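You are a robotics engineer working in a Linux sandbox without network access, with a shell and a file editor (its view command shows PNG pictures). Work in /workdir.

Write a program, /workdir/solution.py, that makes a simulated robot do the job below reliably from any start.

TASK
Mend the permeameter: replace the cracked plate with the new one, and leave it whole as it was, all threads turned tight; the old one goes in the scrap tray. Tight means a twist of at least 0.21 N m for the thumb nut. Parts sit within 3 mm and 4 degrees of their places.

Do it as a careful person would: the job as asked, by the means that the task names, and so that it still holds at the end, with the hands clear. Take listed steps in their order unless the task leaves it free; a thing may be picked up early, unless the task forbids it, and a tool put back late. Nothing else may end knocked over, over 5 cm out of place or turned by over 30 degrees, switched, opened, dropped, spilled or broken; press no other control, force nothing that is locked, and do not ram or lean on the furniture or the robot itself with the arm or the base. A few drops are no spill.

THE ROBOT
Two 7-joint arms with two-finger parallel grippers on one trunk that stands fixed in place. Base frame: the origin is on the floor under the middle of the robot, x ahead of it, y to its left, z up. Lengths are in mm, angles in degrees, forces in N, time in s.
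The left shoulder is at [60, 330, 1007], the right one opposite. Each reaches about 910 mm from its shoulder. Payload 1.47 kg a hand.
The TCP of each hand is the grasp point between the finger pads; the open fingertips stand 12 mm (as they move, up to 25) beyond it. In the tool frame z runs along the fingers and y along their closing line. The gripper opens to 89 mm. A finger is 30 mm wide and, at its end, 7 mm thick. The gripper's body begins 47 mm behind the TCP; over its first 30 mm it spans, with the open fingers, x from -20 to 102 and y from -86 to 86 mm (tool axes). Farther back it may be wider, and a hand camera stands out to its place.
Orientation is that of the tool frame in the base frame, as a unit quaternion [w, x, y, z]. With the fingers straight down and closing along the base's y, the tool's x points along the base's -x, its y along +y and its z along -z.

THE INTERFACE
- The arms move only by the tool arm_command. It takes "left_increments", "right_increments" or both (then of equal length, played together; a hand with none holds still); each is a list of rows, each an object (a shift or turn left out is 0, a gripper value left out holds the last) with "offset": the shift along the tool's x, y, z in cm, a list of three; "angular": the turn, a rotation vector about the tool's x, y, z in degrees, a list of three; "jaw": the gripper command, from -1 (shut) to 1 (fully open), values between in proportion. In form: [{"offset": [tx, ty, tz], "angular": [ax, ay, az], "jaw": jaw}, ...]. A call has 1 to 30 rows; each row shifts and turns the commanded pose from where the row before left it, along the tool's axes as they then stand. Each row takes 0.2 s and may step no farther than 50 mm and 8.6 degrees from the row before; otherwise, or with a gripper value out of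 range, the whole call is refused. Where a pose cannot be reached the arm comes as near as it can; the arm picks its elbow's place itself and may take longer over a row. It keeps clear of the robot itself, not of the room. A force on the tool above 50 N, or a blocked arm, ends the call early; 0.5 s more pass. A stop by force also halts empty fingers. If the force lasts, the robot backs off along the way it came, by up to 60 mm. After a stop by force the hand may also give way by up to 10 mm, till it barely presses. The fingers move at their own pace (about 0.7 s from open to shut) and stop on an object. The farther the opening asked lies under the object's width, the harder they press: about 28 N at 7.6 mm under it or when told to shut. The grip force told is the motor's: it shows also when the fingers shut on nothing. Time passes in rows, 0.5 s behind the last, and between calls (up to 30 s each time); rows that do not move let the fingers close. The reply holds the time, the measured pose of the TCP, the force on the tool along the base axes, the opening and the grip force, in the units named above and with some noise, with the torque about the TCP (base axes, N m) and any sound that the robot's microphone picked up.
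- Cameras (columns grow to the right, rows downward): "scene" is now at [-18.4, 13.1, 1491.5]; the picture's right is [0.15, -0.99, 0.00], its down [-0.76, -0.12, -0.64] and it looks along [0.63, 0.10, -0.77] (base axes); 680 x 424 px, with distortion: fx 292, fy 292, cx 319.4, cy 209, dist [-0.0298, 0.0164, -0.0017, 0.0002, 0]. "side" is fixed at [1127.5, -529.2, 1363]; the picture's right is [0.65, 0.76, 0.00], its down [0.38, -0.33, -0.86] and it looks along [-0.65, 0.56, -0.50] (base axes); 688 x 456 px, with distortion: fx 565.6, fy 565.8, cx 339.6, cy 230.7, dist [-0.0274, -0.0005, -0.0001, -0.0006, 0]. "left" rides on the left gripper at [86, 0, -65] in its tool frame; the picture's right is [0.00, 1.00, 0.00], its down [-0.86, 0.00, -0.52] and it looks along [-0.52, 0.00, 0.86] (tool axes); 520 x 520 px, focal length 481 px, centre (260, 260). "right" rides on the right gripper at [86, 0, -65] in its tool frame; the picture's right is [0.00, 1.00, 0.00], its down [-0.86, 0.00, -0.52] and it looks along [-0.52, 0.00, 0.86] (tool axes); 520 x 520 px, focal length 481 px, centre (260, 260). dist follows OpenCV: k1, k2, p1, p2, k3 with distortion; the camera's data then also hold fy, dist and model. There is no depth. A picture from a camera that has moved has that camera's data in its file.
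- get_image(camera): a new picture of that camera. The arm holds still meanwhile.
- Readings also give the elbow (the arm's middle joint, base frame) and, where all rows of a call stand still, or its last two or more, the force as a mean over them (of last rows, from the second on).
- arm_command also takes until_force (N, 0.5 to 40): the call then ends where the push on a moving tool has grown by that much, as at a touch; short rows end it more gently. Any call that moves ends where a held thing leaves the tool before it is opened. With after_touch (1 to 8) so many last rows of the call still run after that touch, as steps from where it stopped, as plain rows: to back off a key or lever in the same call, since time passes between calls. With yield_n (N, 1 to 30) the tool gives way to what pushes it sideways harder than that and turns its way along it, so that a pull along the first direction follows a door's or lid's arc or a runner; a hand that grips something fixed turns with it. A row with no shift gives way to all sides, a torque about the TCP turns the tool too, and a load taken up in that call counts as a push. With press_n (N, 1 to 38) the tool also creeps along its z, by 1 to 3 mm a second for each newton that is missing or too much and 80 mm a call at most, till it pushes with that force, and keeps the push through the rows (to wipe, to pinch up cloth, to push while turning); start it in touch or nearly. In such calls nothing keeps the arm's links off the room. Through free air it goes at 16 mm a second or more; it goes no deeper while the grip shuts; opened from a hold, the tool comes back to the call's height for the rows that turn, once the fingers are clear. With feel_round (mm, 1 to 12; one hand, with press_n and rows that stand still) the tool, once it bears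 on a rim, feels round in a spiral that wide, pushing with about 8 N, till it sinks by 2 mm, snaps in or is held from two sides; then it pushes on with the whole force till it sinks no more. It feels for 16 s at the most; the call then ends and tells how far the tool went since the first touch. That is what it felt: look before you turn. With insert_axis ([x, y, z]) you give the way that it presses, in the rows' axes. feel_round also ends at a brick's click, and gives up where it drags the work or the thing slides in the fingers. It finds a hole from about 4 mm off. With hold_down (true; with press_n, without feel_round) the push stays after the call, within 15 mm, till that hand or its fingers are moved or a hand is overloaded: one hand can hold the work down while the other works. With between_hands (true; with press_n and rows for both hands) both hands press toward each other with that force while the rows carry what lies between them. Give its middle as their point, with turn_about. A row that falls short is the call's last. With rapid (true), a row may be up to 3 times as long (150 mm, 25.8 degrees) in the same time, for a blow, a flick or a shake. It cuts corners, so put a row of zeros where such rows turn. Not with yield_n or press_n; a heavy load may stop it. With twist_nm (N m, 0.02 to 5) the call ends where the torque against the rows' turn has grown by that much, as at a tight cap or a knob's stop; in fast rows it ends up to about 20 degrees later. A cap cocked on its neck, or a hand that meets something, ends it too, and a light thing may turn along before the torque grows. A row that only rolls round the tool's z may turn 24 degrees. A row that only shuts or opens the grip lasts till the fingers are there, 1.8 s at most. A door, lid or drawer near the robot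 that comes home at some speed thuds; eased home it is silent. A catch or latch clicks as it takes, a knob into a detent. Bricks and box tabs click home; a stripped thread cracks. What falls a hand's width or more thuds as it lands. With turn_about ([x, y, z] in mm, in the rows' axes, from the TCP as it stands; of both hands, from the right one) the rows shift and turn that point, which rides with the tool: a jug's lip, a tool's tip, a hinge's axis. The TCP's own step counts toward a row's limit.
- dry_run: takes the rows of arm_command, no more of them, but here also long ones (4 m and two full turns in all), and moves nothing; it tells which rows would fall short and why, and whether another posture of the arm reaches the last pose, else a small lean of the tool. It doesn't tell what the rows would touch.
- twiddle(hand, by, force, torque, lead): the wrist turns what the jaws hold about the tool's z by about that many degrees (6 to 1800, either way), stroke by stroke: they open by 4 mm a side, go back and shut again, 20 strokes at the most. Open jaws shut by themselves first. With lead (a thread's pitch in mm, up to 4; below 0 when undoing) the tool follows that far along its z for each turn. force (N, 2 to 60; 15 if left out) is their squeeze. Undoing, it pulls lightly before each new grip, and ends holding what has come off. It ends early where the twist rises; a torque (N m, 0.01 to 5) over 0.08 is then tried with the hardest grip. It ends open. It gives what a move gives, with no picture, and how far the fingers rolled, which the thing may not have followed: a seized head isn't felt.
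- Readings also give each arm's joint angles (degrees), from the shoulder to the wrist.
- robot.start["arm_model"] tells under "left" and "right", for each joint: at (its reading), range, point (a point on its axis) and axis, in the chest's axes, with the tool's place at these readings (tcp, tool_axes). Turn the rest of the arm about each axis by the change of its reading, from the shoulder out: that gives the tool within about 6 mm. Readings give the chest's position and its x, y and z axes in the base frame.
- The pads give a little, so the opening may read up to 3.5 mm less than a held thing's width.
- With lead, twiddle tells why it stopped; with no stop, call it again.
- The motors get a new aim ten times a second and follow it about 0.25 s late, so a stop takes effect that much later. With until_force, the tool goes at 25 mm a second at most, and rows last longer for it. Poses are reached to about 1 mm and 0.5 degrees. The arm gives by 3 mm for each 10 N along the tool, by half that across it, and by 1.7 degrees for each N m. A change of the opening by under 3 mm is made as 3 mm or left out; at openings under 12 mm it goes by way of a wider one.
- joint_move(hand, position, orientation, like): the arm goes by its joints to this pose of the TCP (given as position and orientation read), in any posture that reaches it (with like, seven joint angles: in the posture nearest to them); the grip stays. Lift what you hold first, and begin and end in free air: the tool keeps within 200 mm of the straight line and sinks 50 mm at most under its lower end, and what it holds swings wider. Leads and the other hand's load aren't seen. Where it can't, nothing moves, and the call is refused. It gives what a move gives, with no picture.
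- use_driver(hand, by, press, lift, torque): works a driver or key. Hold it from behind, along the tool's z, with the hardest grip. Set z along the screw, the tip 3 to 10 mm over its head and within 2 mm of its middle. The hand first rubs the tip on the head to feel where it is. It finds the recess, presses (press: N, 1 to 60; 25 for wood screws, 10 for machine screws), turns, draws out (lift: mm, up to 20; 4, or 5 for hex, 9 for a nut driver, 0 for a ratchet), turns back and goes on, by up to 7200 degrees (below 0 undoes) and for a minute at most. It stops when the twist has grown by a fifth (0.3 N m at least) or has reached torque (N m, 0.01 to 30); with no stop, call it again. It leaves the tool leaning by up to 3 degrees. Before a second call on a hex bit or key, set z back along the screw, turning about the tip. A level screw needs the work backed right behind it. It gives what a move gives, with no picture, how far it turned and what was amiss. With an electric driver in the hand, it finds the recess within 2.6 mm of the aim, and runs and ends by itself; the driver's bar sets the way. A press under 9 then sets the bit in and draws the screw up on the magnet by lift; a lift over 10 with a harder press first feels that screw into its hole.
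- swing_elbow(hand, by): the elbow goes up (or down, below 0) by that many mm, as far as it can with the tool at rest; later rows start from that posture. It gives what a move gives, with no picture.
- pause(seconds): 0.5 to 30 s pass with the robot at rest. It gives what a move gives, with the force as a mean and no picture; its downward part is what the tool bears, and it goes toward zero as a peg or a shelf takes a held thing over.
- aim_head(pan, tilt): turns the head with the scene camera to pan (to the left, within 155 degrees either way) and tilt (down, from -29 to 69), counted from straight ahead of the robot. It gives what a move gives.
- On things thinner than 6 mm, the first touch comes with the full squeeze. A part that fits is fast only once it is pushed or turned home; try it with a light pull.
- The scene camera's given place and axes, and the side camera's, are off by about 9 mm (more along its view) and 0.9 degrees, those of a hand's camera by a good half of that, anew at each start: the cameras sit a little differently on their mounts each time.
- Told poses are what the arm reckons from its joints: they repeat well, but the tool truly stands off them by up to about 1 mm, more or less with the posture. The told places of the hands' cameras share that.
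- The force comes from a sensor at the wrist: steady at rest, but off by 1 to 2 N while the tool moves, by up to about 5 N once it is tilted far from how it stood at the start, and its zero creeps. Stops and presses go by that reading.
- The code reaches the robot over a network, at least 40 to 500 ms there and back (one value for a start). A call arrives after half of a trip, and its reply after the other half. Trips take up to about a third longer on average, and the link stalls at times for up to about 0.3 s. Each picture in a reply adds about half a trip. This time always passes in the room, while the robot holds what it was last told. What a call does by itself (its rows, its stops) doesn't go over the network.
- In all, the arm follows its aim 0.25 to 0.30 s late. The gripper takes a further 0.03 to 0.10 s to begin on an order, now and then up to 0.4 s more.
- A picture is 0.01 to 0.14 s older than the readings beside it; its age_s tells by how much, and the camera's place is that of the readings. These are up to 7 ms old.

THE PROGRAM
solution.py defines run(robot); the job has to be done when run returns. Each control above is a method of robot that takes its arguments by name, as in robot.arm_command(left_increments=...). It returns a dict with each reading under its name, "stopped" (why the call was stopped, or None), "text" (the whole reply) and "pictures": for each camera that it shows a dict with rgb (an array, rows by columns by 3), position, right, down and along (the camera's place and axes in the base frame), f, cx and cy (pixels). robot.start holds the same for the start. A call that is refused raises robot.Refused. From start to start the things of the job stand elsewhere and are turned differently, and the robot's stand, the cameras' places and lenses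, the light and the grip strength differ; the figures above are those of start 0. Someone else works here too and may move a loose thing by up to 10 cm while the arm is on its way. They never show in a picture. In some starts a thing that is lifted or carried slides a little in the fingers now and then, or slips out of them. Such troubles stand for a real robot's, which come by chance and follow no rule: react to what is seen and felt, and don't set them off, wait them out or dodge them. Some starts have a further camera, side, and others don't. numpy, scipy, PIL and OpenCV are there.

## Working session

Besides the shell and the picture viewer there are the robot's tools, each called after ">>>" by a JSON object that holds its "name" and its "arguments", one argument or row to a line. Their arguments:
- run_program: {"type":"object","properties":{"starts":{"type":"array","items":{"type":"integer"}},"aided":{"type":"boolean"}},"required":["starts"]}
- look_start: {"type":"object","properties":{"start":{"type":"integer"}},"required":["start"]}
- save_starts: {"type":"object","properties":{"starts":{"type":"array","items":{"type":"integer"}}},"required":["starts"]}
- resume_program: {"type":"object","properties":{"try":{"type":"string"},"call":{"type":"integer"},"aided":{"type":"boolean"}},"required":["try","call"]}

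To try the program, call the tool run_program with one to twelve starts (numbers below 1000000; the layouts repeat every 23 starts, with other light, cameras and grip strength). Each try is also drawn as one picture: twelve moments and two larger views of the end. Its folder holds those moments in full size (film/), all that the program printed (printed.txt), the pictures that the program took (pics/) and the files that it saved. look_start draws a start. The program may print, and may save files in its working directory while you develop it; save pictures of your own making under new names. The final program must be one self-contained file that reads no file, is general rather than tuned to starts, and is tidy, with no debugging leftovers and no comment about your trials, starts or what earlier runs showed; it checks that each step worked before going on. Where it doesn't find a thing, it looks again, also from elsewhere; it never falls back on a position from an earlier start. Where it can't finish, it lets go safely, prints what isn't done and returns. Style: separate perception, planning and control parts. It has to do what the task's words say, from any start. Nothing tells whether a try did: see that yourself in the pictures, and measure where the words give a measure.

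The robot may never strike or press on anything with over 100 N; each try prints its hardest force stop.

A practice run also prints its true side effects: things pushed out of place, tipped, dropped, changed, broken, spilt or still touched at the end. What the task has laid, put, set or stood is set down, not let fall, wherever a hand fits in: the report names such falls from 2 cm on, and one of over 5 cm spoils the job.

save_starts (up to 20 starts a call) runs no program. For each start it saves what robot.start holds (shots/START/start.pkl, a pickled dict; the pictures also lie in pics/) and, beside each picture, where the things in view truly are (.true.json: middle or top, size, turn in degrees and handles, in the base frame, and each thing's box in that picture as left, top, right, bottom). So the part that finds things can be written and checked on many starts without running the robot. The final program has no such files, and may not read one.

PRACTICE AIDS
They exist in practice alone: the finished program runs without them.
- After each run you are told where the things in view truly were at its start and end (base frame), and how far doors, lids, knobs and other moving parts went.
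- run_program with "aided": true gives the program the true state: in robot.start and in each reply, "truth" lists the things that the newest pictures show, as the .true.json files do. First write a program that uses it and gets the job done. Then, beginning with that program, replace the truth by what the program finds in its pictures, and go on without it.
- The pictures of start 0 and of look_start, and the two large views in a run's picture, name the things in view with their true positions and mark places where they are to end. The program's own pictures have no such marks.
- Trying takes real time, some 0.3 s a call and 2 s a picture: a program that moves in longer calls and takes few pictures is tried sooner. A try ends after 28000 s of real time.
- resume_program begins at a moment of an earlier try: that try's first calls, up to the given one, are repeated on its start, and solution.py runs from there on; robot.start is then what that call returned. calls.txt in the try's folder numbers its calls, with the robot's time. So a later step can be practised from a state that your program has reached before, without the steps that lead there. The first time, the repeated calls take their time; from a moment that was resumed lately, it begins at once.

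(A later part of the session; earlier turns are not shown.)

```bash
cd /workdir; cat > /tmp/summ.py <<'E'
import json,pickle,glob,os
for s in range(40):
    d=pickle.load(open(f'shots/{s}/start.pkl','rb'))
    t=json.load(open(f'shots/{s}/pics/000_scene.true.json'))['things']
    print(s,'cams',list(d['pictures'].keys()),'L',d['left_position'],'R',d['right_position'],'chest',d['chest position'],d['head pan, tilt'])
    for x in t:
        print('    ',x['name'],x.get('centre',x.get('top')),x['size'],x['yaw'],x.get('foot_top_z'))
E
python3 /tmp/summ.py | head -250
```

```text
0 cams ['scene', 'right', 'left', 'side'] L [359.4, 155.3, 1126.6] R [429.1, -172.8, 1044.7] chest [-0.2, 0.1, 1007.1] [8.9, 50.5]
     cell base [598.0, -42.0, 795.0] [155.0, 90.0, 109.0] 43.0 [740.0, 849.0]
     new plate [600.0, 135.0, 744.0] [54.0, 54.0, 9.0] -49.0 [740.0, 749.0]
     brass soil ring [591.0, -49.0, 791.0] [54.0, 54.0, 40.0] 43.0 [771.0, 811.0]
     cell head [591.0, -49.0, 832.0] [132.0, 58.0, 42.0] 43.0 [811.0, 853.0]
     thumb nut [554.0, -83.0, 841.0] [32.0, 32.0, 16.0] 43.0 [833.0, 849.0]
     thumb nut [627.0, -15.0, 841.0] [32.0, 32.0, 16.0] 43.0 [833.0, 849.0]
     cracked plate [591.0, -49.0, 766.0] [54.0, 54.0, 9.0] 43.0 [762.0, 771.0]
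     scrap [804.0, 101.0, 744.0] [144.0, 109.0] -1.0 None
     cell leaflet [582.0, 397.0, 873.0] [420.0, 193.0, 265.0] -7.0 [740.0, 1005.0]
1 cams ['scene', 'right', 'left', 'side'] L [446.4, 121.4, 1050.3] R [410.2, -215.1, 1024.5] chest [0.1, 0.0, 1007.0] [-2.4, 47.6]
     cell base [685.0, -8.0, 795.0] [155.0, 90.0, 109.0] -47.0 [740.0, 849.0]
     new plate [589.0, -243.0, 744.0] [54.0, 54.0, 9.0] -162.0 [740.0, 749.0]
     brass soil ring [678.0, -1.0, 791.0] [54.0, 54.0, 40.0] -47.0 [771.0, 811.0]
     cell head [678.0, -1.0, 832.0] [132.0, 58.0, 42.0] -47.0 [811.0, 853.0]
     thumb nut [644.0, 36.0, 841.0] [32.0, 32.0, 16.0] -47.0 [833.0, 849.0]
     thumb nut [712.0, -37.0, 841.0] [32.0, 32.0, 16.0] -47.0 [833.0, 849.0]
     cracked plate [678.0, -1.0, 766.0] [54.0, 54.0, 9.0] -47.0 [762.0, 771.0]
     scrap [760.0, -270.0, 744.0] [144.0, 109.0] -90.0 None
2 cams ['scene', 'right', 'left', 'side'] L [423.3, 184.8, 1037.7] R [379.7, -93.2, 1101.4] chest [-0.2, -0.1, 1007.0] [-8.6, 48.6]
     cell base [636.0, 80.0, 795.0] [155.0, 90.0, 109.0] -91.0 [740.0, 849.0]
     new plate [547.0, -64.0, 744.0] [54.0, 54.0, 9.0] -99.0 [740.0, 749.0]
     brass soil ring [636.0, 90.0, 791.0] [54.0, 54.0, 40.0] -91.0 [771.0, 811.0]
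     cell head [636.0, 90.0, 832.0] [132.0, 58.0, 42.0] -91.0 [811.0, 853.0]
     thumb nut [637.0, 140.0, 841.0] [32.0, 32.0, 16.0] -91.0 [833.0, 849.0]
     thumb nut [635.0, 40.0, 841.0] [32.0, 32.0, 16.0] -91.0 [833.0, 849.0]
     cracked plate [636.0, 90.0, 766.0] [54.0, 54.0, 9.0] -91.0 [762.0, 771.0]
     scrap [760.0, -170.0, 744.0] [144.0, 109.0] -90.0 None
3 cams ['scene', 'right', 'left', 'side'] L [412.0, 313.2, 1036.2] R [459.4, -56.7, 1102.5] chest [-0.1, 0.1, 1007.1] [7.2, 48.0]
     cell base [618.0, 212.0, 795.0] [155.0, 90.0, 109.0] -137.0 [740.0, 849.0]
     new plate [754.0, -89.0, 744.0] [54.0, 54.0, 9.0] 98.0 [740.0, 749.0]
     brass soil ring [625.0, 219.0, 791.0] [54.0, 54.0, 40.0] -137.0 [771.0, 811.0]
     cell head [625.0, 219.0, 832.0] [132.0, 58.0, 42.0] -137.0 [811.0, 853.0]
     thumb nut [661.0, 253.0, 841.0] [32.0, 32.0, 16.0] -137.0 [833.0, 849.0]
     thumb nut [589.0, 185.0, 841.0] [32.0, 32.0, 16.0] -137.0 [833.0, 849.0]
     cracked plate [625.0, 219.0, 766.0] [54.0, 54.0, 9.0] -137.0 [762.0, 771.0]
     scrap [582.0, -129.0, 744.0] [144.0, 109.0] 98.0 None
     scrap tray [582.0, -129.0, 754.0] [150.0, 115.0, 28.0] 98.0 [740.0, 768.0]
4 cams ['scene', 'right', 'left', 'side'] L [372.9, 118.2, 1122.8] R [415.3, -204.7, 1090.1] chest [-0.1, 0.0, 1007.0] [-5.8, 46.5]
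     cell base [670.0, 10.0, 795.0] [155.0, 90.0, 109.0] -129.0 [740.0, 849.0]
     new plate [818.0, 59.0, 744.0] [54.0, 54.0, 9.0] -9.0 [740.0, 749.0]
     brass soil ring [676.0, 17.0, 791.0] [54.0, 54.0, 40.0] -129.0 [771.0, 811.0]
     cell head [676.0, 17.0, 832.0] [132.0, 58.0, 42.0] -129.0 [811.0, 853.0]
     thumb nut [707.0, 56.0, 841.0] [32.0, 32.0, 16.0] -129.0 [833.0, 849.0]
     thumb nut [645.0, -22.0, 841.0] [32.0, 32.0, 16.0] -129.0 [833.0, 849.0]
     cracked plate [676.0, 17.0, 766.0] [54.0, 54.0, 9.0] -129.0 [762.0, 771.0]
     scrap [656.0, -240.0, 744.0] [144.0, 109.0] 10.0 None
     scrap tray [656.0, -240.0, 754.0] [150.0, 115.0, 28.0] 10.0 [740.0, 768.0]
5 cams ['scene', 'right', 'left', 'side'] L [370.9, 277.1, 1124.6] R [381.3, -91.1, 1124.8] chest [0.0, -0.1, 1006.9] [-0.4, 44.4]
     cell base [713.0, 177.0, 795.0] [155.0, 90.0, 109.0] -132.0 [740.0, 849.0]
     new plate [663.0, -119.0, 744.0] [54.0, 54.0, 9.0] 47.0 [740.0, 749.0]
     brass soil ring [720.0, 185.0, 791.0] [54.0, 54.0, 40.0] -132.0 [771.0, 811.0]
     cell head [720.0, 185.0, 832.0] [132.0, 58.0, 42.0] -132.0 [811.0, 853.0]
     thumb nut [754.0, 221.0, 841.0] [32.0, 32.0, 16.0] -132.0 [833.0, 849.0]
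     thumb nut [686.0, 148.0, 841.0] [32.0, 32.0, 16.0] -132.0 [833.0, 849.0]
     cracked plate [720.0, 185.0, 766.0] [54.0, 54.0, 9.0] -132.0 [762.0, 771.0]
     scrap [810.0, -170.0, 744.0] [144.0, 109.0] -90.0 None
6 cams ['scene', 'right', 'left', 'side'] L [421.0, 307.2, 1134.7] R [388.0, -53.0, 1111.4] chest [-0.1, -0.2, 1007.0] [6.2, 46.7]
     cell base [725.0, 253.0, 795.0] [155.0, 90.0, 109.0] -160.0 [740.0, 849.0]
     new plate [552.0, 149.0, 744.0] [54.0, 54.0, 9.0] -99.0 [740.0, 749.0]
     brass soil ring [735.0, 257.0, 791.0] [54.0, 54.0, 40.0] -160.0 [771.0, 811.0]
     cell head [735.0, 257.0, 832.0] [132.0, 58.0, 42.0] -160.0 [811.0, 853.0]
     thumb nut [781.0, 274.0, 841.0] [32.0, 32.0, 16.0] -160.0 [833.0, 849.0]
     thumb nut [688.0, 239.0, 841.0] [32.0, 32.0, 16.0] -160.0 [833.0, 849.0]
     cracked plate [735.0, 257.0, 766.0] [54.0, 54.0, 9.0] -160.0 [762.0, 771.0]
     scrap [706.0, -50.0, 744.0] [144.0, 109.0] -167.0 None
7 cams ['scene', 'right', 'left', 'side'] L [391.9, 245.8, 1086.7] R [438.0, -148.6, 1046.2] chest [-0.2, -0.2, 1007.0] [-8.1, 49.1]
     cell base [682.0, 142.0, 795.0] [155.0, 90.0, 109.0] -133.0 [740.0, 849.0]
     new plate [794.0, -112.0, 744.0] [54.0, 54.0, 9.0] -57.0 [740.0, 749.0]
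     brass soil ring [688.0, 149.0, 791.0] [54.0, 54.0, 40.0] -133.0 [771.0, 811.0]
     cell head [688.0, 149.0, 832.0] [132.0, 58.0, 42.0] -133.0 [811.0, 853.0]
     thumb nut [723.0, 185.0, 841.0] [32.0, 32.0, 16.0] -133.0 [833.0, 849.0]
     thumb nut [654.0, 113.0, 841.0] [32.0, 32.0, 16.0] -133.0 [833.0, 849.0]
     cracked plate [689.0, 149.0, 766.0] [54.0, 54.0, 9.0] -133.0 [762.0, 771.0]
     scrap [585.0, -223.0, 744.0] [144.0, 109.0] 60.0 None
     scrap tray [585.0, -223.0, 754.0] [150.0, 115.0, 28.0] 60.0 [740.0, 768.0]
8 cams ['scene', 'right', 'left', 'side'] L [405.6, 223.2, 1055.6] R [447.8, -115.8, 1034.2] chest [0.2, 0.1, 1007.0] [4.2, 47.2]
     cell base [632.0, 91.0, 795.0] [155.0, 90.0, 109.0] -80.0 [740.0, 849.0]
     new plate [764.0, 86.0, 744.0] [54.0, 54.0, 9.0] 149.0 [740.0, 749.0]
     brass soil ring [630.0, 101.0, 791.0] [54.0, 54.0, 40.0] -80.0 [771.0, 811.0]
     cell head [630.0, 101.0, 832.0] [132.0, 58.0, 42.0] -80.0 [811.0, 853.0]
     thumb nut [621.0, 150.0, 841.0] [32.0, 32.0, 16.0] -80.0 [833.0, 849.0]
     thumb nut [639.0, 52.0, 841.0] [32.0, 32.0, 16.0] -80.0 [833.0, 849.0]
     cracked plate [630.0, 101.0, 766.0] [54.0, 54.0, 9.0] -80.0 [762.0, 771.0]
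     scrap [760.0, -170.0, 744.0] [144.0, 109.0] -90.0 None
     scrap tray [760.0, -170.0, 754.0] [150.0, 115.0, 28.0] -90.0 [740.0, 768.0]
9 cams ['scene', 'right', 'left', 'side'] L [424.3, 301.1, 1033.0] R [381.1, -89.3, 1083.5] chest [-0.1, -0.0, 1007.1] [1.9, 48.7]
     cell base [601.0, 147.0, 795.0] [155.0, 90.0, 109.0] -124.0 [740.0, 849.0]
     new plate [763.0, 97.0, 744.0] [54.0, 54.0, 9.0] -19.0 [740.0, 749.0]
     brass soil ring [606.0, 156.0, 791.0] [54.0, 54.0, 40.0] -124.0 [771.0, 811.0]
     cell head [606.0, 156.0, 832.0] [132.0, 58.0, 42.0] -124.0 [811.0, 853.0]
     thumb nut [634.0, 197.0, 841.0] [32.0, 32.0, 16.0] -124.0 [833.0, 849.0]
     thumb nut [579.0, 114.0, 841.0] [32.0, 32.0, 16.0] -124.0 [833.0, 849.0]
     cracked plate [606.0, 156.0, 766.0] [54.0, 54.0, 9.0] -124.0 [762.0, 771.0]
     scrap [670.0, -63.0, 744.0] [144.0, 109.0] 93.0 None
     scrap tray [670.0, -63.0, 754.0] [150.0, 115.0, 28.0] 93.0 [740.0, 768.0]
10 cams ['scene', 'right', 'left', 'side'] L [443.8, 131.4, 1027.9] R [347.9, -179.4, 1102.0] chest [-0.0, 0.0, 1007.2] [8.2, 40.7]
     cell base [649.0, 10.0, 795.0] [155.0, 90.0, 109.0] -75.0 [740.0, 849.0]
     new plate [770.0, -27.0, 744.0] [54.0, 54.0, 9.0] 103.0 [740.0, 749.0]
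     brass soil ring [646.0, 20.0, 791.0] [54.0, 54.0, 40.0] -75.0 [771.0, 811.0]
     cell head [646.0, 20.0, 832.0] [132.0, 58.0, 42.0] -75.0 [811.0, 853.0]
     thumb nut [633.0, 68.0, 841.0] [32.0, 32.0, 16.0] -75.0 [833.0, 849.0]
     thumb nut [659.0, -29.0, 841.0] [32.0, 32.0, 16.0] -75.0 [833.0, 849.0]
     cracked plate [646.0, 20.0, 766.0] [54.0, 54.0, 9.0] -75.0 [762.0, 771.0]
     scrap [760.0, -270.0, 744.0] [144.0, 109.0] -90.0 None
11 cams ['scene', 'right', 'left', 'side'] L [420.9, 192.0, 1076.2] R [355.6, -162.7, 1111.6] chest [0.1, -0.0, 1007.0] [-4.9, 47.1]
     cell base [677.0, 69.0, 795.0] [155.0, 90.0, 109.0] -26.0 [740.0, 849.0]
     new plate [572.0, -55.0, 744.0] [54.0, 54.0, 9.0] 87.0 [740.0, 749.0]
     brass soil ring [668.0, 74.0, 791.0] [54.0, 54.0, 40.0] -26.0 [771.0, 811.0]
     cell head [668.0, 74.0, 832.0] [132.0, 58.0, 42.0] -26.0 [811.0, 853.0]
     thumb nut [623.0, 96.0, 841.0] [32.0, 32.0, 16.0] -26.0 [833.0, 849.0]
     thumb nut [713.0, 52.0, 841.0] [32.0, 32.0, 16.0] -26.0 [833.0, 849.0]
     cracked plate [668.0, 74.0, 766.0] [54.0, 54.0, 9.0] -26.0 [762.0, 771.0]
     scrap [725.0, -136.0, 744.0] [144.0, 109.0] -75.0 None
12 cams ['scene', 'right', 'left', 'side'] L [366.3, 282.7, 1101.4] R [384.2, -75.2, 1052.8] chest [-0.1, 0.1, 1007.0] [5.5, 45.7]
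     cell base [645.0, 203.0, 795.0] [155.0, 90.0, 109.0] -125.0 [740.0, 849.0]
     new plate [759.0, 1.0, 744.0] [54.0, 54.0, 9.0] 113.0 [740.0, 749.0]
     brass soil ring [650.0, 212.0, 791.0] [54.0, 54.0, 40.0] -125.0 [771.0, 811.0]
     cell head [650.0, 212.0, 832.0] [132.0, 58.0, 42.0] -125.0 [811.0, 853.0]
     thumb nut [679.0, 253.0, 841.0] [32.0, 32.0, 16.0] -125.0 [833.0, 849.0]
     thumb nut [622.0, 170.0, 841.0] [32.0, 32.0, 16.0] -125.0 [833.0, 849.0]
     cracked plate [650.0, 211.0, 766.0] [54.0, 54.0, 9.0] -125.0 [762.0, 771.0]
     scrap [760.0, -170.0, 744.0] [144.0, 109.0] -90.0 None
13 cams ['scene', 'right', 'left', 'side'] L [389.2, 250.8, 1104.4] R [371.2, -125.8, 1132.9] chest [0.0, -0.0, 1006.9] [-2.9, 46.7]
     cell base [662.0, 151.0, 795.0] [155.0, 90.0, 109.0] -101.0 [740.0, 849.0]
     new plate [605.0, -35.0, 744.0] [54.0, 54.0, 9.0] -70.0 [740.0, 749.0]
     brass soil ring [664.0, 161.0, 791.0] [54.0, 54.0, 40.0] -101.0 [771.0, 811.0]
     cell head [664.0, 161.0, 832.0] [132.0, 58.0, 42.0] -101.0 [811.0, 853.0]
     thumb nut [674.0, 210.0, 841.0] [32.0, 32.0, 16.0] -101.0 [833.0, 849.0]
     thumb nut [654.0, 112.0, 841.0] [32.0, 32.0, 16.0] -101.0 [833.0, 849.0]
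     cracked plate [664.0, 161.0, 766.0] [54.0, 54.0, 9.0] -101.0 [762.0, 771.0]
     scrap [760.0, -170.0, 744.0] [144.0, 109.0] -90.0 None
14 cams ['scene', 'right', 'left', 'side'] L [514.9, 371.9, 1049.9] R [461.1, -44.1, 1112.8] chest [-0.2, 0.0, 1007.1] [8.5, 47.9]
     cell base [621.0, 198.0, 795.0] [155.0, 90.0, 109.0] -125.0 [740.0, 849.0]
     new plate [806.0, 264.0, 744.0] [54.0, 54.0, 9.0] 171.0 [740.0, 749.0]
     brass soil ring [627.0, 206.0, 791.0] [54.0, 54.0, 40.0] -125.0 [771.0, 811.0]
     cell head [627.0, 206.0, 832.0] [132.0, 58.0, 42.0] -125.0 [811.0, 853.0]
     thumb nut [656.0, 247.0, 841.0] [32.0, 32.0, 16.0] -125.0 [833.0, 849.0]
     thumb nut [598.0, 165.0, 841.0] [32.0, 32.0, 16.0] -125.0 [833.0, 849.0]
     cracked plate [627.0, 206.0, 766.0] [54.0, 54.0, 9.0] -125.0 [762.0, 771.0]
     scrap [661.0, -59.0, 744.0] [144.0, 109.0] 133.0 None
     scrap tray [661.0, -59.0, 754.0] [150.0, 115.0, 28.0] 133.0 [740.0, 768.0]
15 cams ['scene', 'right', 'left', 'side'] L [384.0, 258.4, 1077.6] R [383.2, -80.0, 1072.9] chest [0.1, 0.1, 1007.1] [3.8, 45.3]
     cell base [668.0, 200.0, 795.0] [155.0, 90.0, 109.0] -111.0 [740.0, 849.0]
     new plate [727.0, -4.0, 744.0] [54.0, 54.0, 9.0] 6.0 [740.0, 749.0]
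     brass soil ring [671.0, 209.0, 791.0] [54.0, 54.0, 40.0] -111.0 [771.0, 811.0]
     cell head [671.0, 209.0, 832.0] [132.0, 58.0, 42.0] -111.0 [811.0, 853.0]
     thumb nut [689.0, 256.0, 841.0] [32.0, 32.0, 16.0] -111.0 [833.0, 849.0]
     thumb nut [653.0, 162.0, 841.0] [32.0, 32.0, 16.0] -111.0 [833.0, 849.0]
     cracked plate [671.0, 209.0, 766.0] [54.0, 54.0, 9.0] -111.0 [762.0, 771.0]
     scrap [760.0, -170.0, 744.0] [144.0, 109.0] -90.0 None
16 cams ['scene', 'right', 'left', 'side'] L [425.6, 297.2, 1034.2] R [431.5, -167.4, 1031.1] chest [-0.1, -0.1, 1007.1] [2.5, 46.3]
     cell base [660.0, 118.0, 795.0] [155.0, 90.0, 109.0] -70.0 [740.0, 849.0]
     new plate [778.0, -33.0, 744.0] [54.0, 54.0, 9.0] 70.0 [740.0, 749.0]
     brass soil ring [657.0, 128.0, 791.0] [54.0, 54.0, 40.0] -70.0 [771.0, 811.0]
     cell head [657.0, 128.0, 832.0] [132.0, 58.0, 42.0] -70.0 [811.0, 853.0]
     thumb nut [640.0, 175.0, 841.0] [32.0, 32.0, 16.0] -70.0 [833.0, 849.0]
     thumb nut [674.0, 81.0, 841.0] [32.0, 32.0, 16.0] -70.0 [833.0, 849.0]
     cracked plate [657.0, 128.0, 766.0] [54.0, 54.0, 9.0] -70.0 [762.0, 771.0]
     scrap [760.0, -170.0, 744.0] [144.0, 109.0] -90.0 None
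     scrap tray [760.0, -170.0, 754.0] [150.0, 115.0, 28.0] -90.0 [740.0, 768.0]
17 cams ['scene', 'right', 'left', 'side'] L [370.8, 276.1, 1074.5] R [380.7, -91.5, 1111.8] chest [0.0, -0.1, 1006.9] [5.3, 48.2]
     cell base [663.0, 169.0, 795.0] [155.0, 90.0, 109.0] -100.0 [740.0, 849.0]
     new plate [552.0, 24.0, 744.0] [54.0, 54.0, 9.0] -60.0 [740.0, 749.0]
     brass soil ring [665.0, 178.0, 791.0] [54.0, 54.0, 40.0] -100.0 [771.0, 811.0]
     cell head [665.0, 178.0, 832.0] [132.0, 58.0, 42.0] -100.0 [811.0, 853.0]
     thumb nut [673.0, 228.0, 841.0] [32.0, 32.0, 16.0] -100.0 [833.0, 849.0]
     thumb nut [656.0, 129.0, 841.0] [32.0, 32.0, 16.0] -100.0 [833.0, 849.0]
     cracked plate [665.0, 178.0, 766.0] [54.0, 54.0, 9.0] -100.0 [762.0, 771.0]
     scrap [760.0, -120.0, 744.0] [144.0, 109.0] -90.0 None
18 cams ['scene', 'right', 'left', 'side'] L [439.8, 302.8, 1035.4] R [385.6, -68.7, 1093.5] chest [0.0, -0.0, 1006.9] [2.0, 48.2]
     cell base [736.0, 130.0, 795.0] [155.0, 90.0, 109.0] -103.0 [740.0, 849.0]
     new plate [534.0, -154.0, 744.0] [54.0, 54.0, 9.0] -50.0 [740.0, 749.0]
     brass soil ring [739.0, 140.0, 791.0] [54.0, 54.0, 40.0] -103.0 [771.0, 811.0]
     cell head [738.0, 140.0, 832.0] [132.0, 58.0, 42.0] -103.0 [811.0, 853.0]
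     thumb nut [750.0, 188.0, 841.0] [32.0, 32.0, 16.0] -103.0 [833.0, 849.0]
     thumb nut [727.0, 91.0, 841.0] [32.0, 32.0, 16.0] -103.0 [833.0, 849.0]
     cracked plate [739.0, 140.0, 766.0] [54.0, 54.0, 9.0] -103.0 [762.0, 771.0]
     scrap [698.0, -149.0, 744.0] [144.0, 109.0] 29.0 None
19 cams ['scene', 'right', 'left', 'side'] L [391.0, 248.3, 1106.8] R [386.5, -59.7, 1094.5] chest [-0.1, 0.1, 1006.8] [3.3, 44.9]
     cell base [705.0, 144.0, 795.0] [155.0, 90.0, 109.0] -75.0 [740.0, 849.0]
     new plate [690.0, -45.0, 744.0] [54.0, 54.0, 9.0] 75.0 [740.0, 749.0]
     brass soil ring [703.0, 154.0, 791.0] [54.0, 54.0, 40.0] -75.0 [771.0, 811.0]
     cell head [703.0, 154.0, 832.0] [132.0, 58.0, 42.0] -75.0 [811.0, 853.0]
     thumb nut [689.0, 202.0, 841.0] [32.0, 32.0, 16.0] -75.0 [833.0, 849.0]
     thumb nut [716.0, 106.0, 841.0] [32.0, 32.0, 16.0] -75.0 [833.0, 849.0]
     cracked plate [703.0, 154.0, 766.0] [54.0, 54.0, 9.0] -75.0 [762.0, 771.0]
     scrap [760.0, -170.0, 744.0] [144.0, 109.0] -90.0 None
20 cams ['scene', 'right', 'left', 'side'] L [441.7, 309.9, 1043.3] R [449.5, -110.0, 1057.5] chest [-0.1, -0.1, 1007.0] [-2.8, 46.5]
     cell base [697.0, 124.0, 795.0] [155.0, 90.0, 109.0] -130.0 [740.0, 849.0]
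     new plate [601.0, -20.0, 744.0] [54.0, 54.0, 9.0] -171.0 [740.0, 749.0]
     brass soil ring [703.0, 132.0, 791.0] [54.0, 54.0, 40.0] -130.0 [771.0, 811.0]
     cell head [703.0, 132.0, 832.0] [132.0, 58.0, 42.0] -130.0 [811.0, 853.0]
     thumb nut [736.0, 170.0, 841.0] [32.0, 32.0, 16.0] -130.0 [833.0, 849.0]
     thumb nut [671.0, 93.0, 841.0] [32.0, 32.0, 16.0] -130.0 [833.0, 849.0]
     cracked plate [703.0, 132.0, 766.0] [54.0, 54.0, 9.0] -130.0 [762.0, 771.0]
     scrap [820.0, -78.0, 744.0] [144.0, 109.0] 37.0 None
21 cams ['scene', 'right', 'left', 'side'] L [404.3, 225.0, 1085.6] R [382.3, -84.0, 1112.6] chest [-0.1, -0.3, 1007.0] [-1.7, 47.7]
     cell base [689.0, 173.0, 795.0] [155.0, 90.0, 109.0] -42.0 [740.0, 849.0]
     new plate [558.0, -102.0, 744.0] [54.0, 54.0, 9.0] -107.0 [740.0, 749.0]
     brass soil ring [681.0, 180.0, 791.0] [54.0, 54.0, 40.0] -42.0 [771.0, 811.0]
     cell head [681.0, 180.0, 832.0] [132.0, 58.0, 42.0] -42.0 [811.0, 853.0]
     thumb nut [644.0, 214.0, 841.0] [32.0, 32.0, 16.0] -42.0 [833.0, 849.0]
     thumb nut [718.0, 146.0, 841.0] [32.0, 32.0, 16.0] -42.0 [833.0, 849.0]
     cracked plate [681.0, 180.0, 766.0] [54.0, 54.0, 9.0] -42.0 [762.0, 771.0]
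     scrap [760.0, -170.0, 744.0] [144.0, 109.0] -90.0 None
22 cams ['scene', 'right', 'left', 'side'] L [412.0, 271.4, 1088.7] R [451.0, -104.4, 1040.3] chest [0.1, -0.1, 1007.0] [18.6, 47.7]
     cell base [712.0, 155.0, 795.0] [155.0, 90.0, 109.0] -68.0 [740.0, 849.0]
     new plate [549.0, 59.0, 744.0] [54.0, 54.0, 9.0] -99.0 [740.0, 749.0]
     brass soil ring [708.0, 164.0, 791.0] [54.0, 54.0, 40.0] -68.0 [771.0, 811.0]
     cell head [708.0, 164.0, 832.0] [132.0, 58.0, 42.0] -68.0 [811.0, 853.0]
     thumb nut [690.0, 210.0, 841.0] [32.0, 32.0, 16.0] -68.0 [833.0, 849.0]
     thumb nut [727.0, 118.0, 841.0] [32.0, 32.0, 16.0] -68.0 [833.0, 849.0]
     cracked plate [708.0, 164.0, 766.0] [54.0, 54.0, 9.0] -68.0 [762.0, 771.0]
     scrap [634.0, -137.0, 744.0] [144.0, 109.0] 79.0 None
     scrap tray [634.0, -137.0, 754.0] [150.0, 115.0, 28.0] 79.0 [740.0, 768.0]
23 cams ['scene', 'right', 'left', 'side'] L [371.8, 123.0, 1073.9] R [405.0, -223.7, 1029.9] chest [0.1, -0.3, 1007.1] [1.4, 48.0]
     cell base [598.0, -42.0, 795.0] [155.0, 90.0, 109.0] 43.0 [740.0, 849.0]
     new plate [600.0, 135.0, 744.0] [54.0, 54.0, 9.0] -49.0 [740.0, 749.0]
     brass soil ring [591.0, -49.0, 791.0] [54.0, 54.0, 40.0] 43.0 [771.0, 811.0]
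     cell head [591.0, -49.0, 832.0] [132.0, 58.0, 42.0] 43.0 [811.0, 853.0]
     thumb nut [554.0, -83.0, 841.0] [32.0, 32.0, 16.0] 43.0 [833.0, 849.0]
     thumb nut [627.0, -15.0, 841.0] [32.0, 32.0, 16.0] 43.0 [833.0, 849.0]
     cracked plate [591.0, -49.0, 766.0] [54.0, 54.0, 9.0] 43.0 [762.0, 771.0]
     scrap [804.0, 101.0, 744.0] [144.0, 109.0] -1.0 None
     cell leaflet [582.0, 397.0, 873.0] [420.0, 193.0, 265.0] -7.0 [740.0, 1005.0]
24 cams ['scene', 'right', 'left', 'side'] L [420.2, 194.0, 1046.2] R [426.9, -178.7, 1061.3] chest [-0.0, -0.0, 1007.0] [-3.6, 47.4]
     cell base [685.0, -8.0, 795.0] [155.0, 90.0, 109.0] -47.0 [740.0, 849.0]
     new plate [589.0, -243.0, 744.0] [54.0, 54.0, 9.0] -162.0 [740.0, 749.0]
     brass soil ring [678.0, -1.0, 791.0] [54.0, 54.0, 40.0] -47.0 [771.0, 811.0]
     cell head [678.0, -1.0, 832.0] [132.0, 58.0, 42.0] -47.0 [811.0, 853.0]
     thumb nut [644.0, 36.0, 841.0] [32.0, 32.0, 16.0] -47.0 [833.0, 849.0]
     thumb nut [712.0, -37.0, 841.0] [32.0, 32.0, 16.0] -47.0 [833.0, 849.0]
     cracked plate [678.0, -1.0, 766.0] [54.0, 54.0, 9.0] -47.0 [762.0, 771.0]
     scrap [760.0, -270.0, 744.0] [144.0, 109.0] -90.0 None
25 cams ['scene', 'right', 'left', 'side'] L [413.8, 206.3, 1074.7] R [380.2, -94.4, 1121.4] chest [0.2, 0.1, 1007.0] [-6.9, 47.7]
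     cell base [636.0, 80.0, 795.0] [155.0, 90.0, 109.0] -91.0 [740.0, 849.0]
     new plate [547.0, -64.0, 744.0] [54.0, 54.0, 9.0] -99.0 [740.0, 749.0]
     brass soil ring [636.0, 90.0, 791.0] [54.0, 54.0, 40.0] -91.0 [771.0, 811.0]
     cell head [636.0, 90.0, 832.0] [132.0, 58.0, 42.0] -91.0 [811.0, 853.0]
     thumb nut [637.0, 140.0, 841.0] [32.0, 32.0, 16.0] -91.0 [833.0, 849.0]
     thumb nut [635.0, 40.0, 841.0] [32.0, 32.0, 16.0] -91.0 [833.0, 849.0]
     cracked plate [636.0, 90.0, 766.0] [54.0, 54.0, 9.0] -91.0 [762.0, 771.0]
     scrap [760.0, -170.0, 744.0] [144.0, 109.0] -90.0 None
26 cams ['scene', 'right', 'left', 'side'] L [386.9, 254.5, 1112.9] R [460.5, -44.7, 1108.6] chest [-0.0, 0.0, 1007.2] [6.3, 48.6]
     cell base [618.0, 212.0, 795.0] [155.0, 90.0, 109.0] -137.0 [740.0, 849.0]
     new plate [754.0, -89.0, 744.0] [54.0, 54.0, 9.0] 98.0 [740.0, 749.0]
     brass soil ring [625.0, 219.0, 791.0] [54.0, 54.0, 40.0] -137.0 [771.0, 811.0]
     cell head [625.0, 219.0, 832.0] [132.0, 58.0, 42.0] -137.0 [811.0, 853.0]
     thumb nut [661.0, 254.0, 841.0] [32.0, 32.0, 16.0] -137.0 [833.0, 849.0]
```

```bash
cd /workdir; cat > /tmp/mont.py <<'E'
import sys,cv2,numpy as np
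def mont(files,out,cols,scale=1.0):
    ims=[cv2.imread(f) for f in files]
    ims=[cv2.resize(i,None,fx=scale,fy=scale,interpolation=cv2.INTER_AREA if scale<1 else cv2.INTER_CUBIC) for i in ims]
    h=max(i.shape[0] for i in ims);w=max(i.shape[1] for i in ims)
    rows=(len(ims)+cols-1)//cols
    M=np.zeros((rows*h,cols*w,3),np.uint8)
    for k,i in enumerate(ims):
        r,c=divmod(k,cols);M[r*h:r*h+i.shape[0],c*w:c*w+i.shape[1]]=i
        cv2.putText(M,'/'.join(files[k].split('/')[-3:]).replace('/pics','').replace('.png',''),(c*w+3,r*h+14),0,0.45,(0,255,255),1)
    cv2.imwrite(out,M)
if __name__=='__main__':
    mont(sys.argv[4:],sys.argv[1],int(sys.argv[2]),float(sys.argv[3]))
E
mkdir -p view; python3 /tmp/mont.py view/a.png 3 1 $(for i in 1 2 3 4 5 6 7 8 9 10 11 12; do echo shots/$i/pics/000_scene.png; done); python3 /tmp/mont.py view/b.png 3 1 $(for i in 1 2 3 4 5 6 7 8 9; do echo shots/$i/pics/000_side.png; done)
```

```text
(no output)
```

View /workdir/view/a.png

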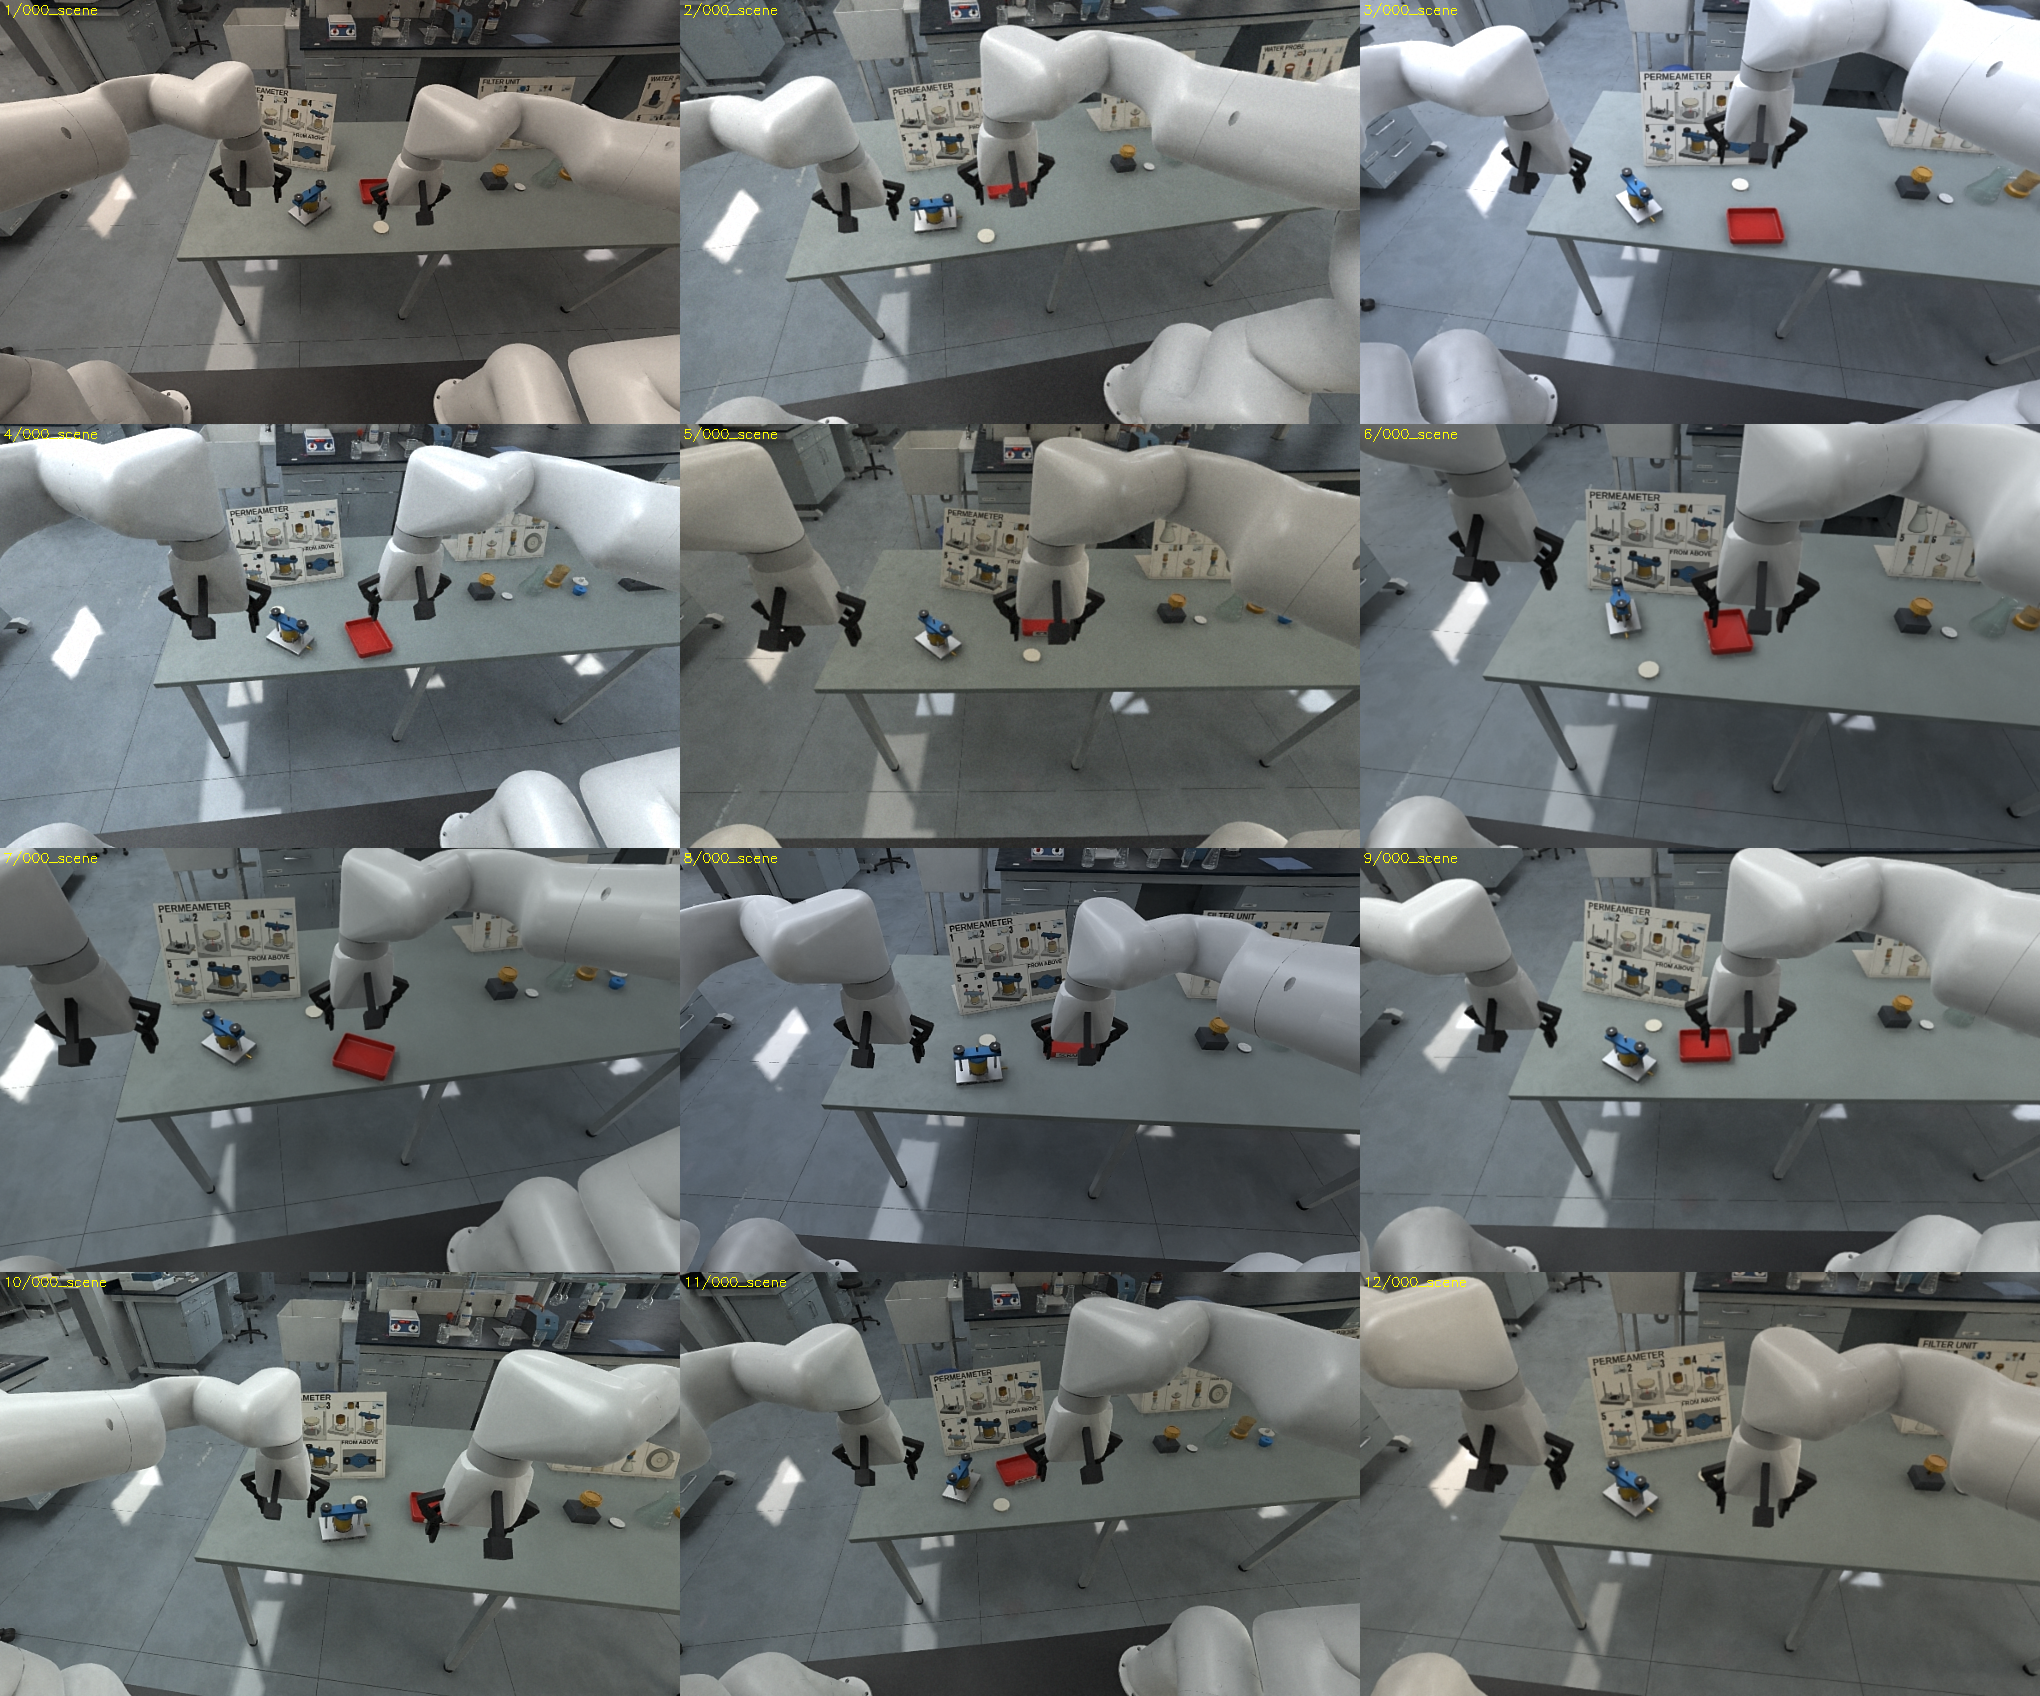

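View /workdir/view/b.png

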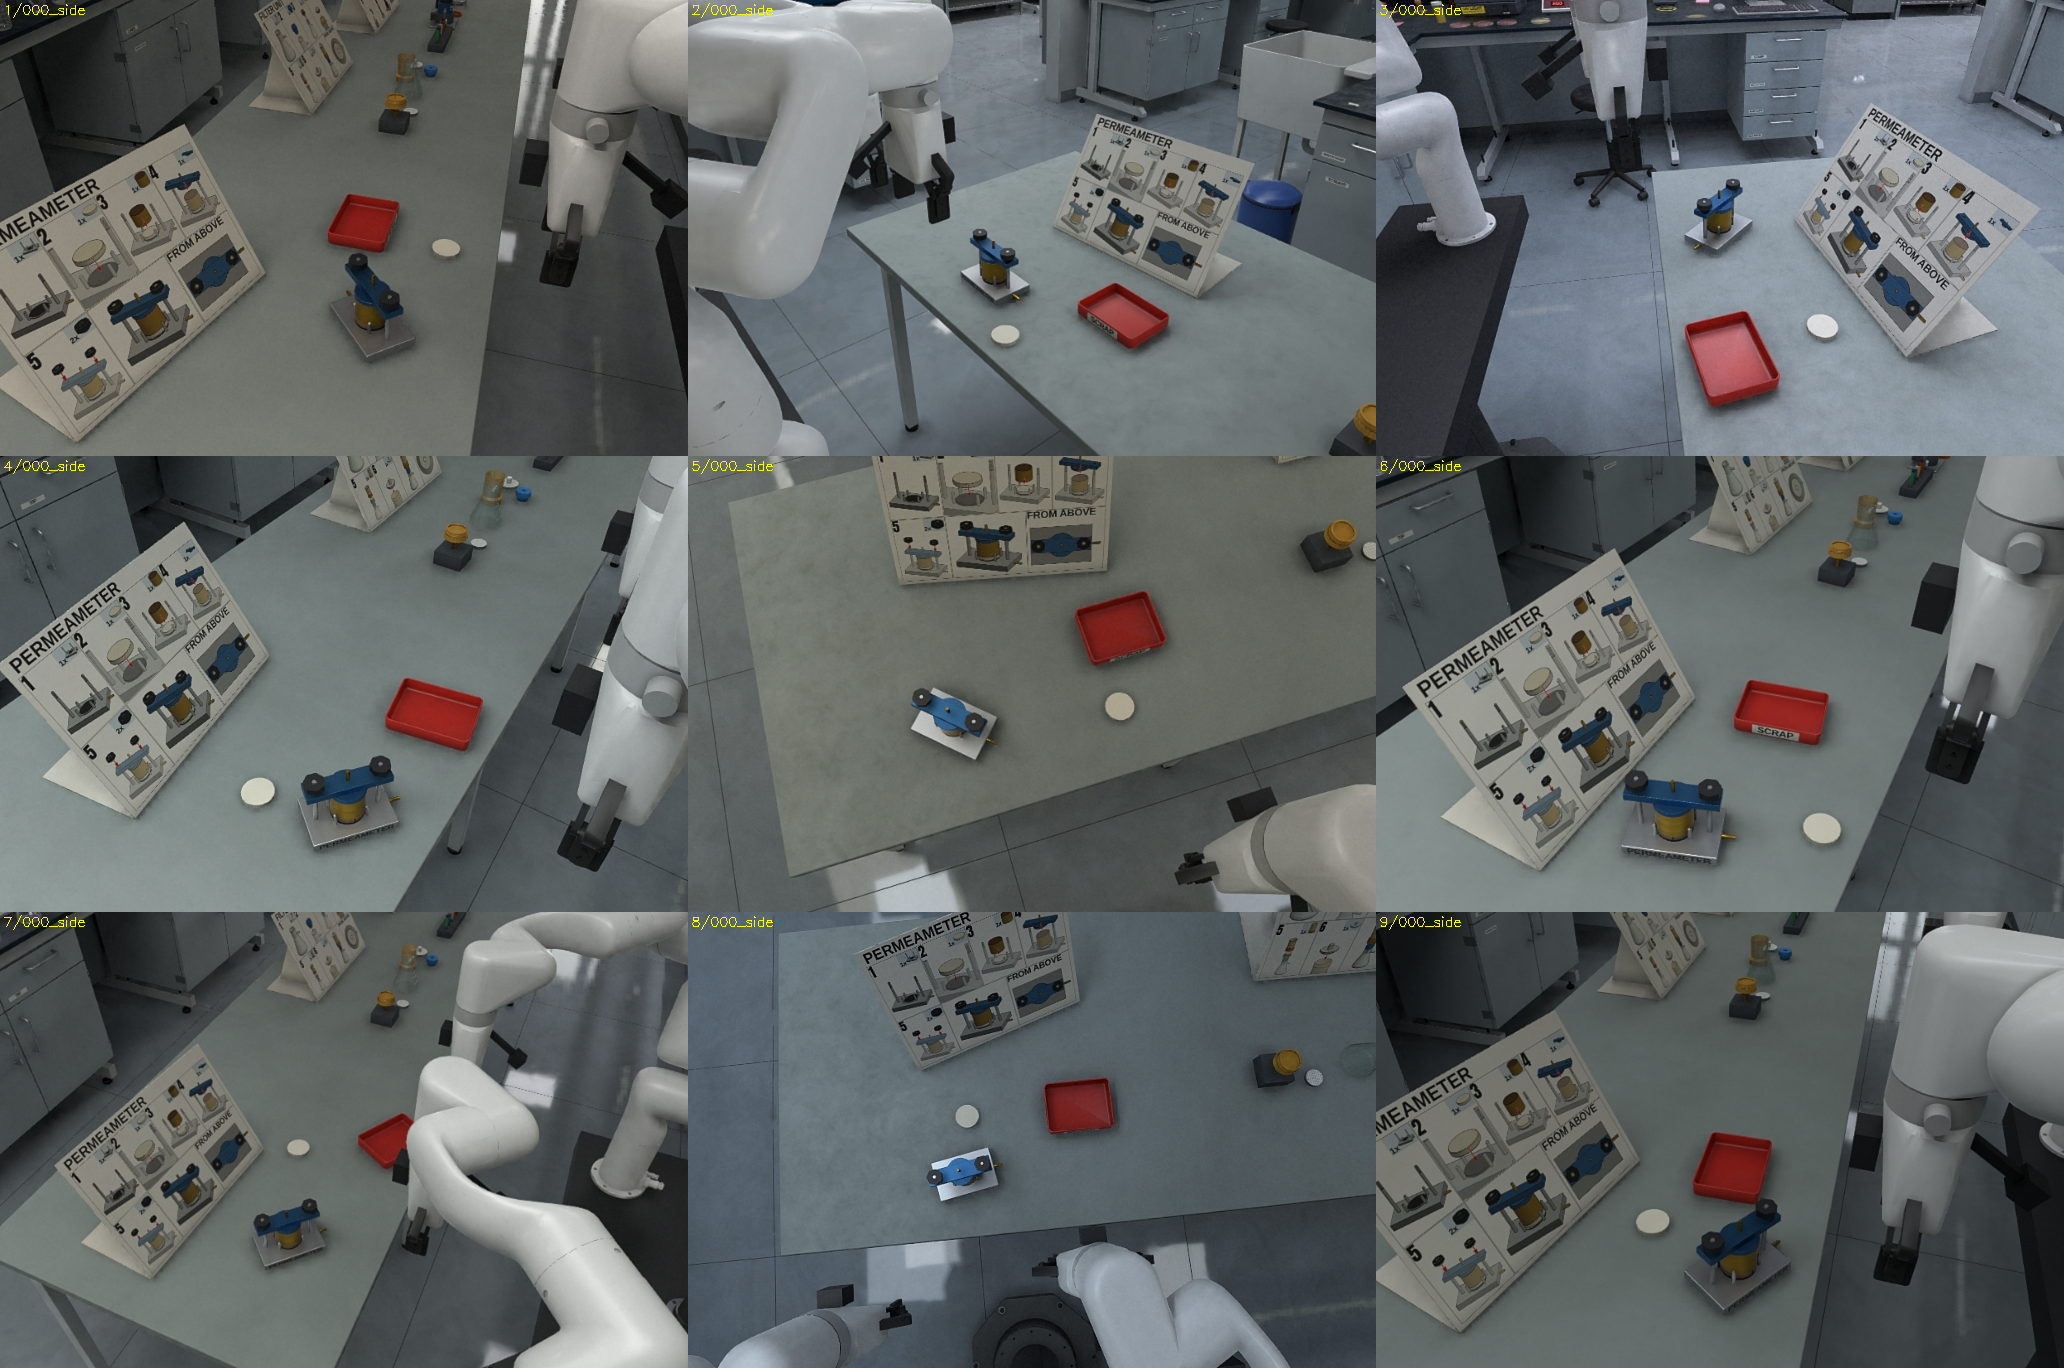

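```bash
cd /workdir; cat > /tmp/summ2.py <<'E'
import json,pickle,glob,os
for s in range(23):
    T={}
    for f in glob.glob(f'shots/{s}/pics/*.true.json')+glob.glob(f'shots/{s+23}/pics/*.true.json'):
        for x in json.load(open(f))['things']:
            T[x['name']]=x
    g=lambda n:(T[n].get('centre',T[n].get('top'))[:2],T[n]['yaw']) if n in T else None
    print(s,'cell',g('cell head'),'plate',g('new plate'),'scrap',g('scrap'),'leaf',g('cell leaflet'),[k for k in T if k not in('cell base','new plate','brass soil ring','cell head','thumb nut','cracked plate','scrap','cell leaflet','scrap tray')])
E
python3 /tmp/summ2.py; python3 -c "
import scipy,cv2,numpy,PIL;print(scipy.__version__,cv2.__version__,numpy.__version__,PIL.__version__)
try:
  import matplotlib;print('mpl')
except Exception as e: print(e)"; python3 /tmp/mont.py view/a.png 4 1 $(for i in 1 2 3 4 5 6; do echo shots/$i/pics/000_left.png shots/$i/pics/000_right.png; done)
```

```text
0 cell ([591.0, -49.0], 43.0) plate ([600.0, 135.0], -49.0) scrap ([804.0, 101.0], -1.0) leaf ([582.0, 397.0], -7.0) []
1 cell ([678.0, -1.0], -47.0) plate ([589.0, -243.0], -162.0) scrap ([760.0, -270.0], -90.0) leaf None []
2 cell ([636.0, 90.0], -91.0) plate ([547.0, -64.0], -99.0) scrap ([760.0, -170.0], -90.0) leaf None []
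3 cell ([625.0, 219.0], -137.0) plate ([754.0, -89.0], 98.0) scrap ([582.0, -129.0], 98.0) leaf None []
4 cell ([676.0, 17.0], -129.0) plate ([818.0, 59.0], -9.0) scrap ([656.0, -240.0], 10.0) leaf None []
5 cell ([720.0, 185.0], -132.0) plate ([663.0, -119.0], 47.0) scrap ([810.0, -170.0], -90.0) leaf None []
6 cell ([735.0, 257.0], -160.0) plate ([552.0, 149.0], -99.0) scrap ([706.0, -50.0], -167.0) leaf None []
7 cell ([688.0, 149.0], -133.0) plate ([794.0, -112.0], -57.0) scrap ([585.0, -223.0], 60.0) leaf None []
8 cell ([630.0, 101.0], -80.0) plate ([764.0, 87.0], 149.0) scrap ([760.0, -170.0], -90.0) leaf None []
9 cell ([606.0, 156.0], -124.0) plate ([763.0, 97.0], -19.0) scrap ([670.0, -63.0], 93.0) leaf None []
10 cell ([646.0, 19.0], -75.0) plate ([770.0, -28.0], 103.0) scrap ([760.0, -270.0], -90.0) leaf None []
11 cell ([668.0, 73.0], -26.0) plate ([572.0, -55.0], 87.0) scrap ([725.0, -136.0], -75.0) leaf None []
12 cell ([650.0, 212.0], -125.0) plate ([759.0, 1.0], 113.0) scrap ([760.0, -170.0], -90.0) leaf None []
13 cell ([664.0, 161.0], -101.0) plate ([605.0, -35.0], -70.0) scrap ([760.0, -170.0], -90.0) leaf None []
14 cell ([627.0, 207.0], -125.0) plate ([806.0, 264.0], 171.0) scrap ([661.0, -59.0], 133.0) leaf None []
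15 cell ([671.0, 209.0], -111.0) plate ([727.0, -4.0], 6.0) scrap ([760.0, -170.0], -90.0) leaf None []
16 cell ([657.0, 128.0], -70.0) plate ([778.0, -33.0], 70.0) scrap ([760.0, -170.0], -90.0) leaf None []
17 cell ([665.0, 178.0], -100.0) plate ([552.0, 24.0], -60.0) scrap ([760.0, -120.0], -90.0) leaf None []
18 cell ([738.0, 140.0], -103.0) plate ([534.0, -154.0], -50.0) scrap ([698.0, -149.0], 29.0) leaf None []
19 cell ([703.0, 154.0], -75.0) plate ([690.0, -45.0], 75.0) scrap ([760.0, -170.0], -90.0) leaf None []
20 cell ([703.0, 132.0], -130.0) plate ([601.0, -20.0], -171.0) scrap ([820.0, -78.0], 37.0) leaf None []
21 cell ([681.0, 180.0], -42.0) plate ([558.0, -102.0], -107.0) scrap ([760.0, -170.0], -90.0) leaf None []
22 cell ([708.0, 164.0], -68.0) plate ([549.0, 59.0], -99.0) scrap ([634.0, -137.0], 79.0) leaf None []
1.16.1 4.12.0 2.3.5 12.3.0
No module named 'matplotlib'
```

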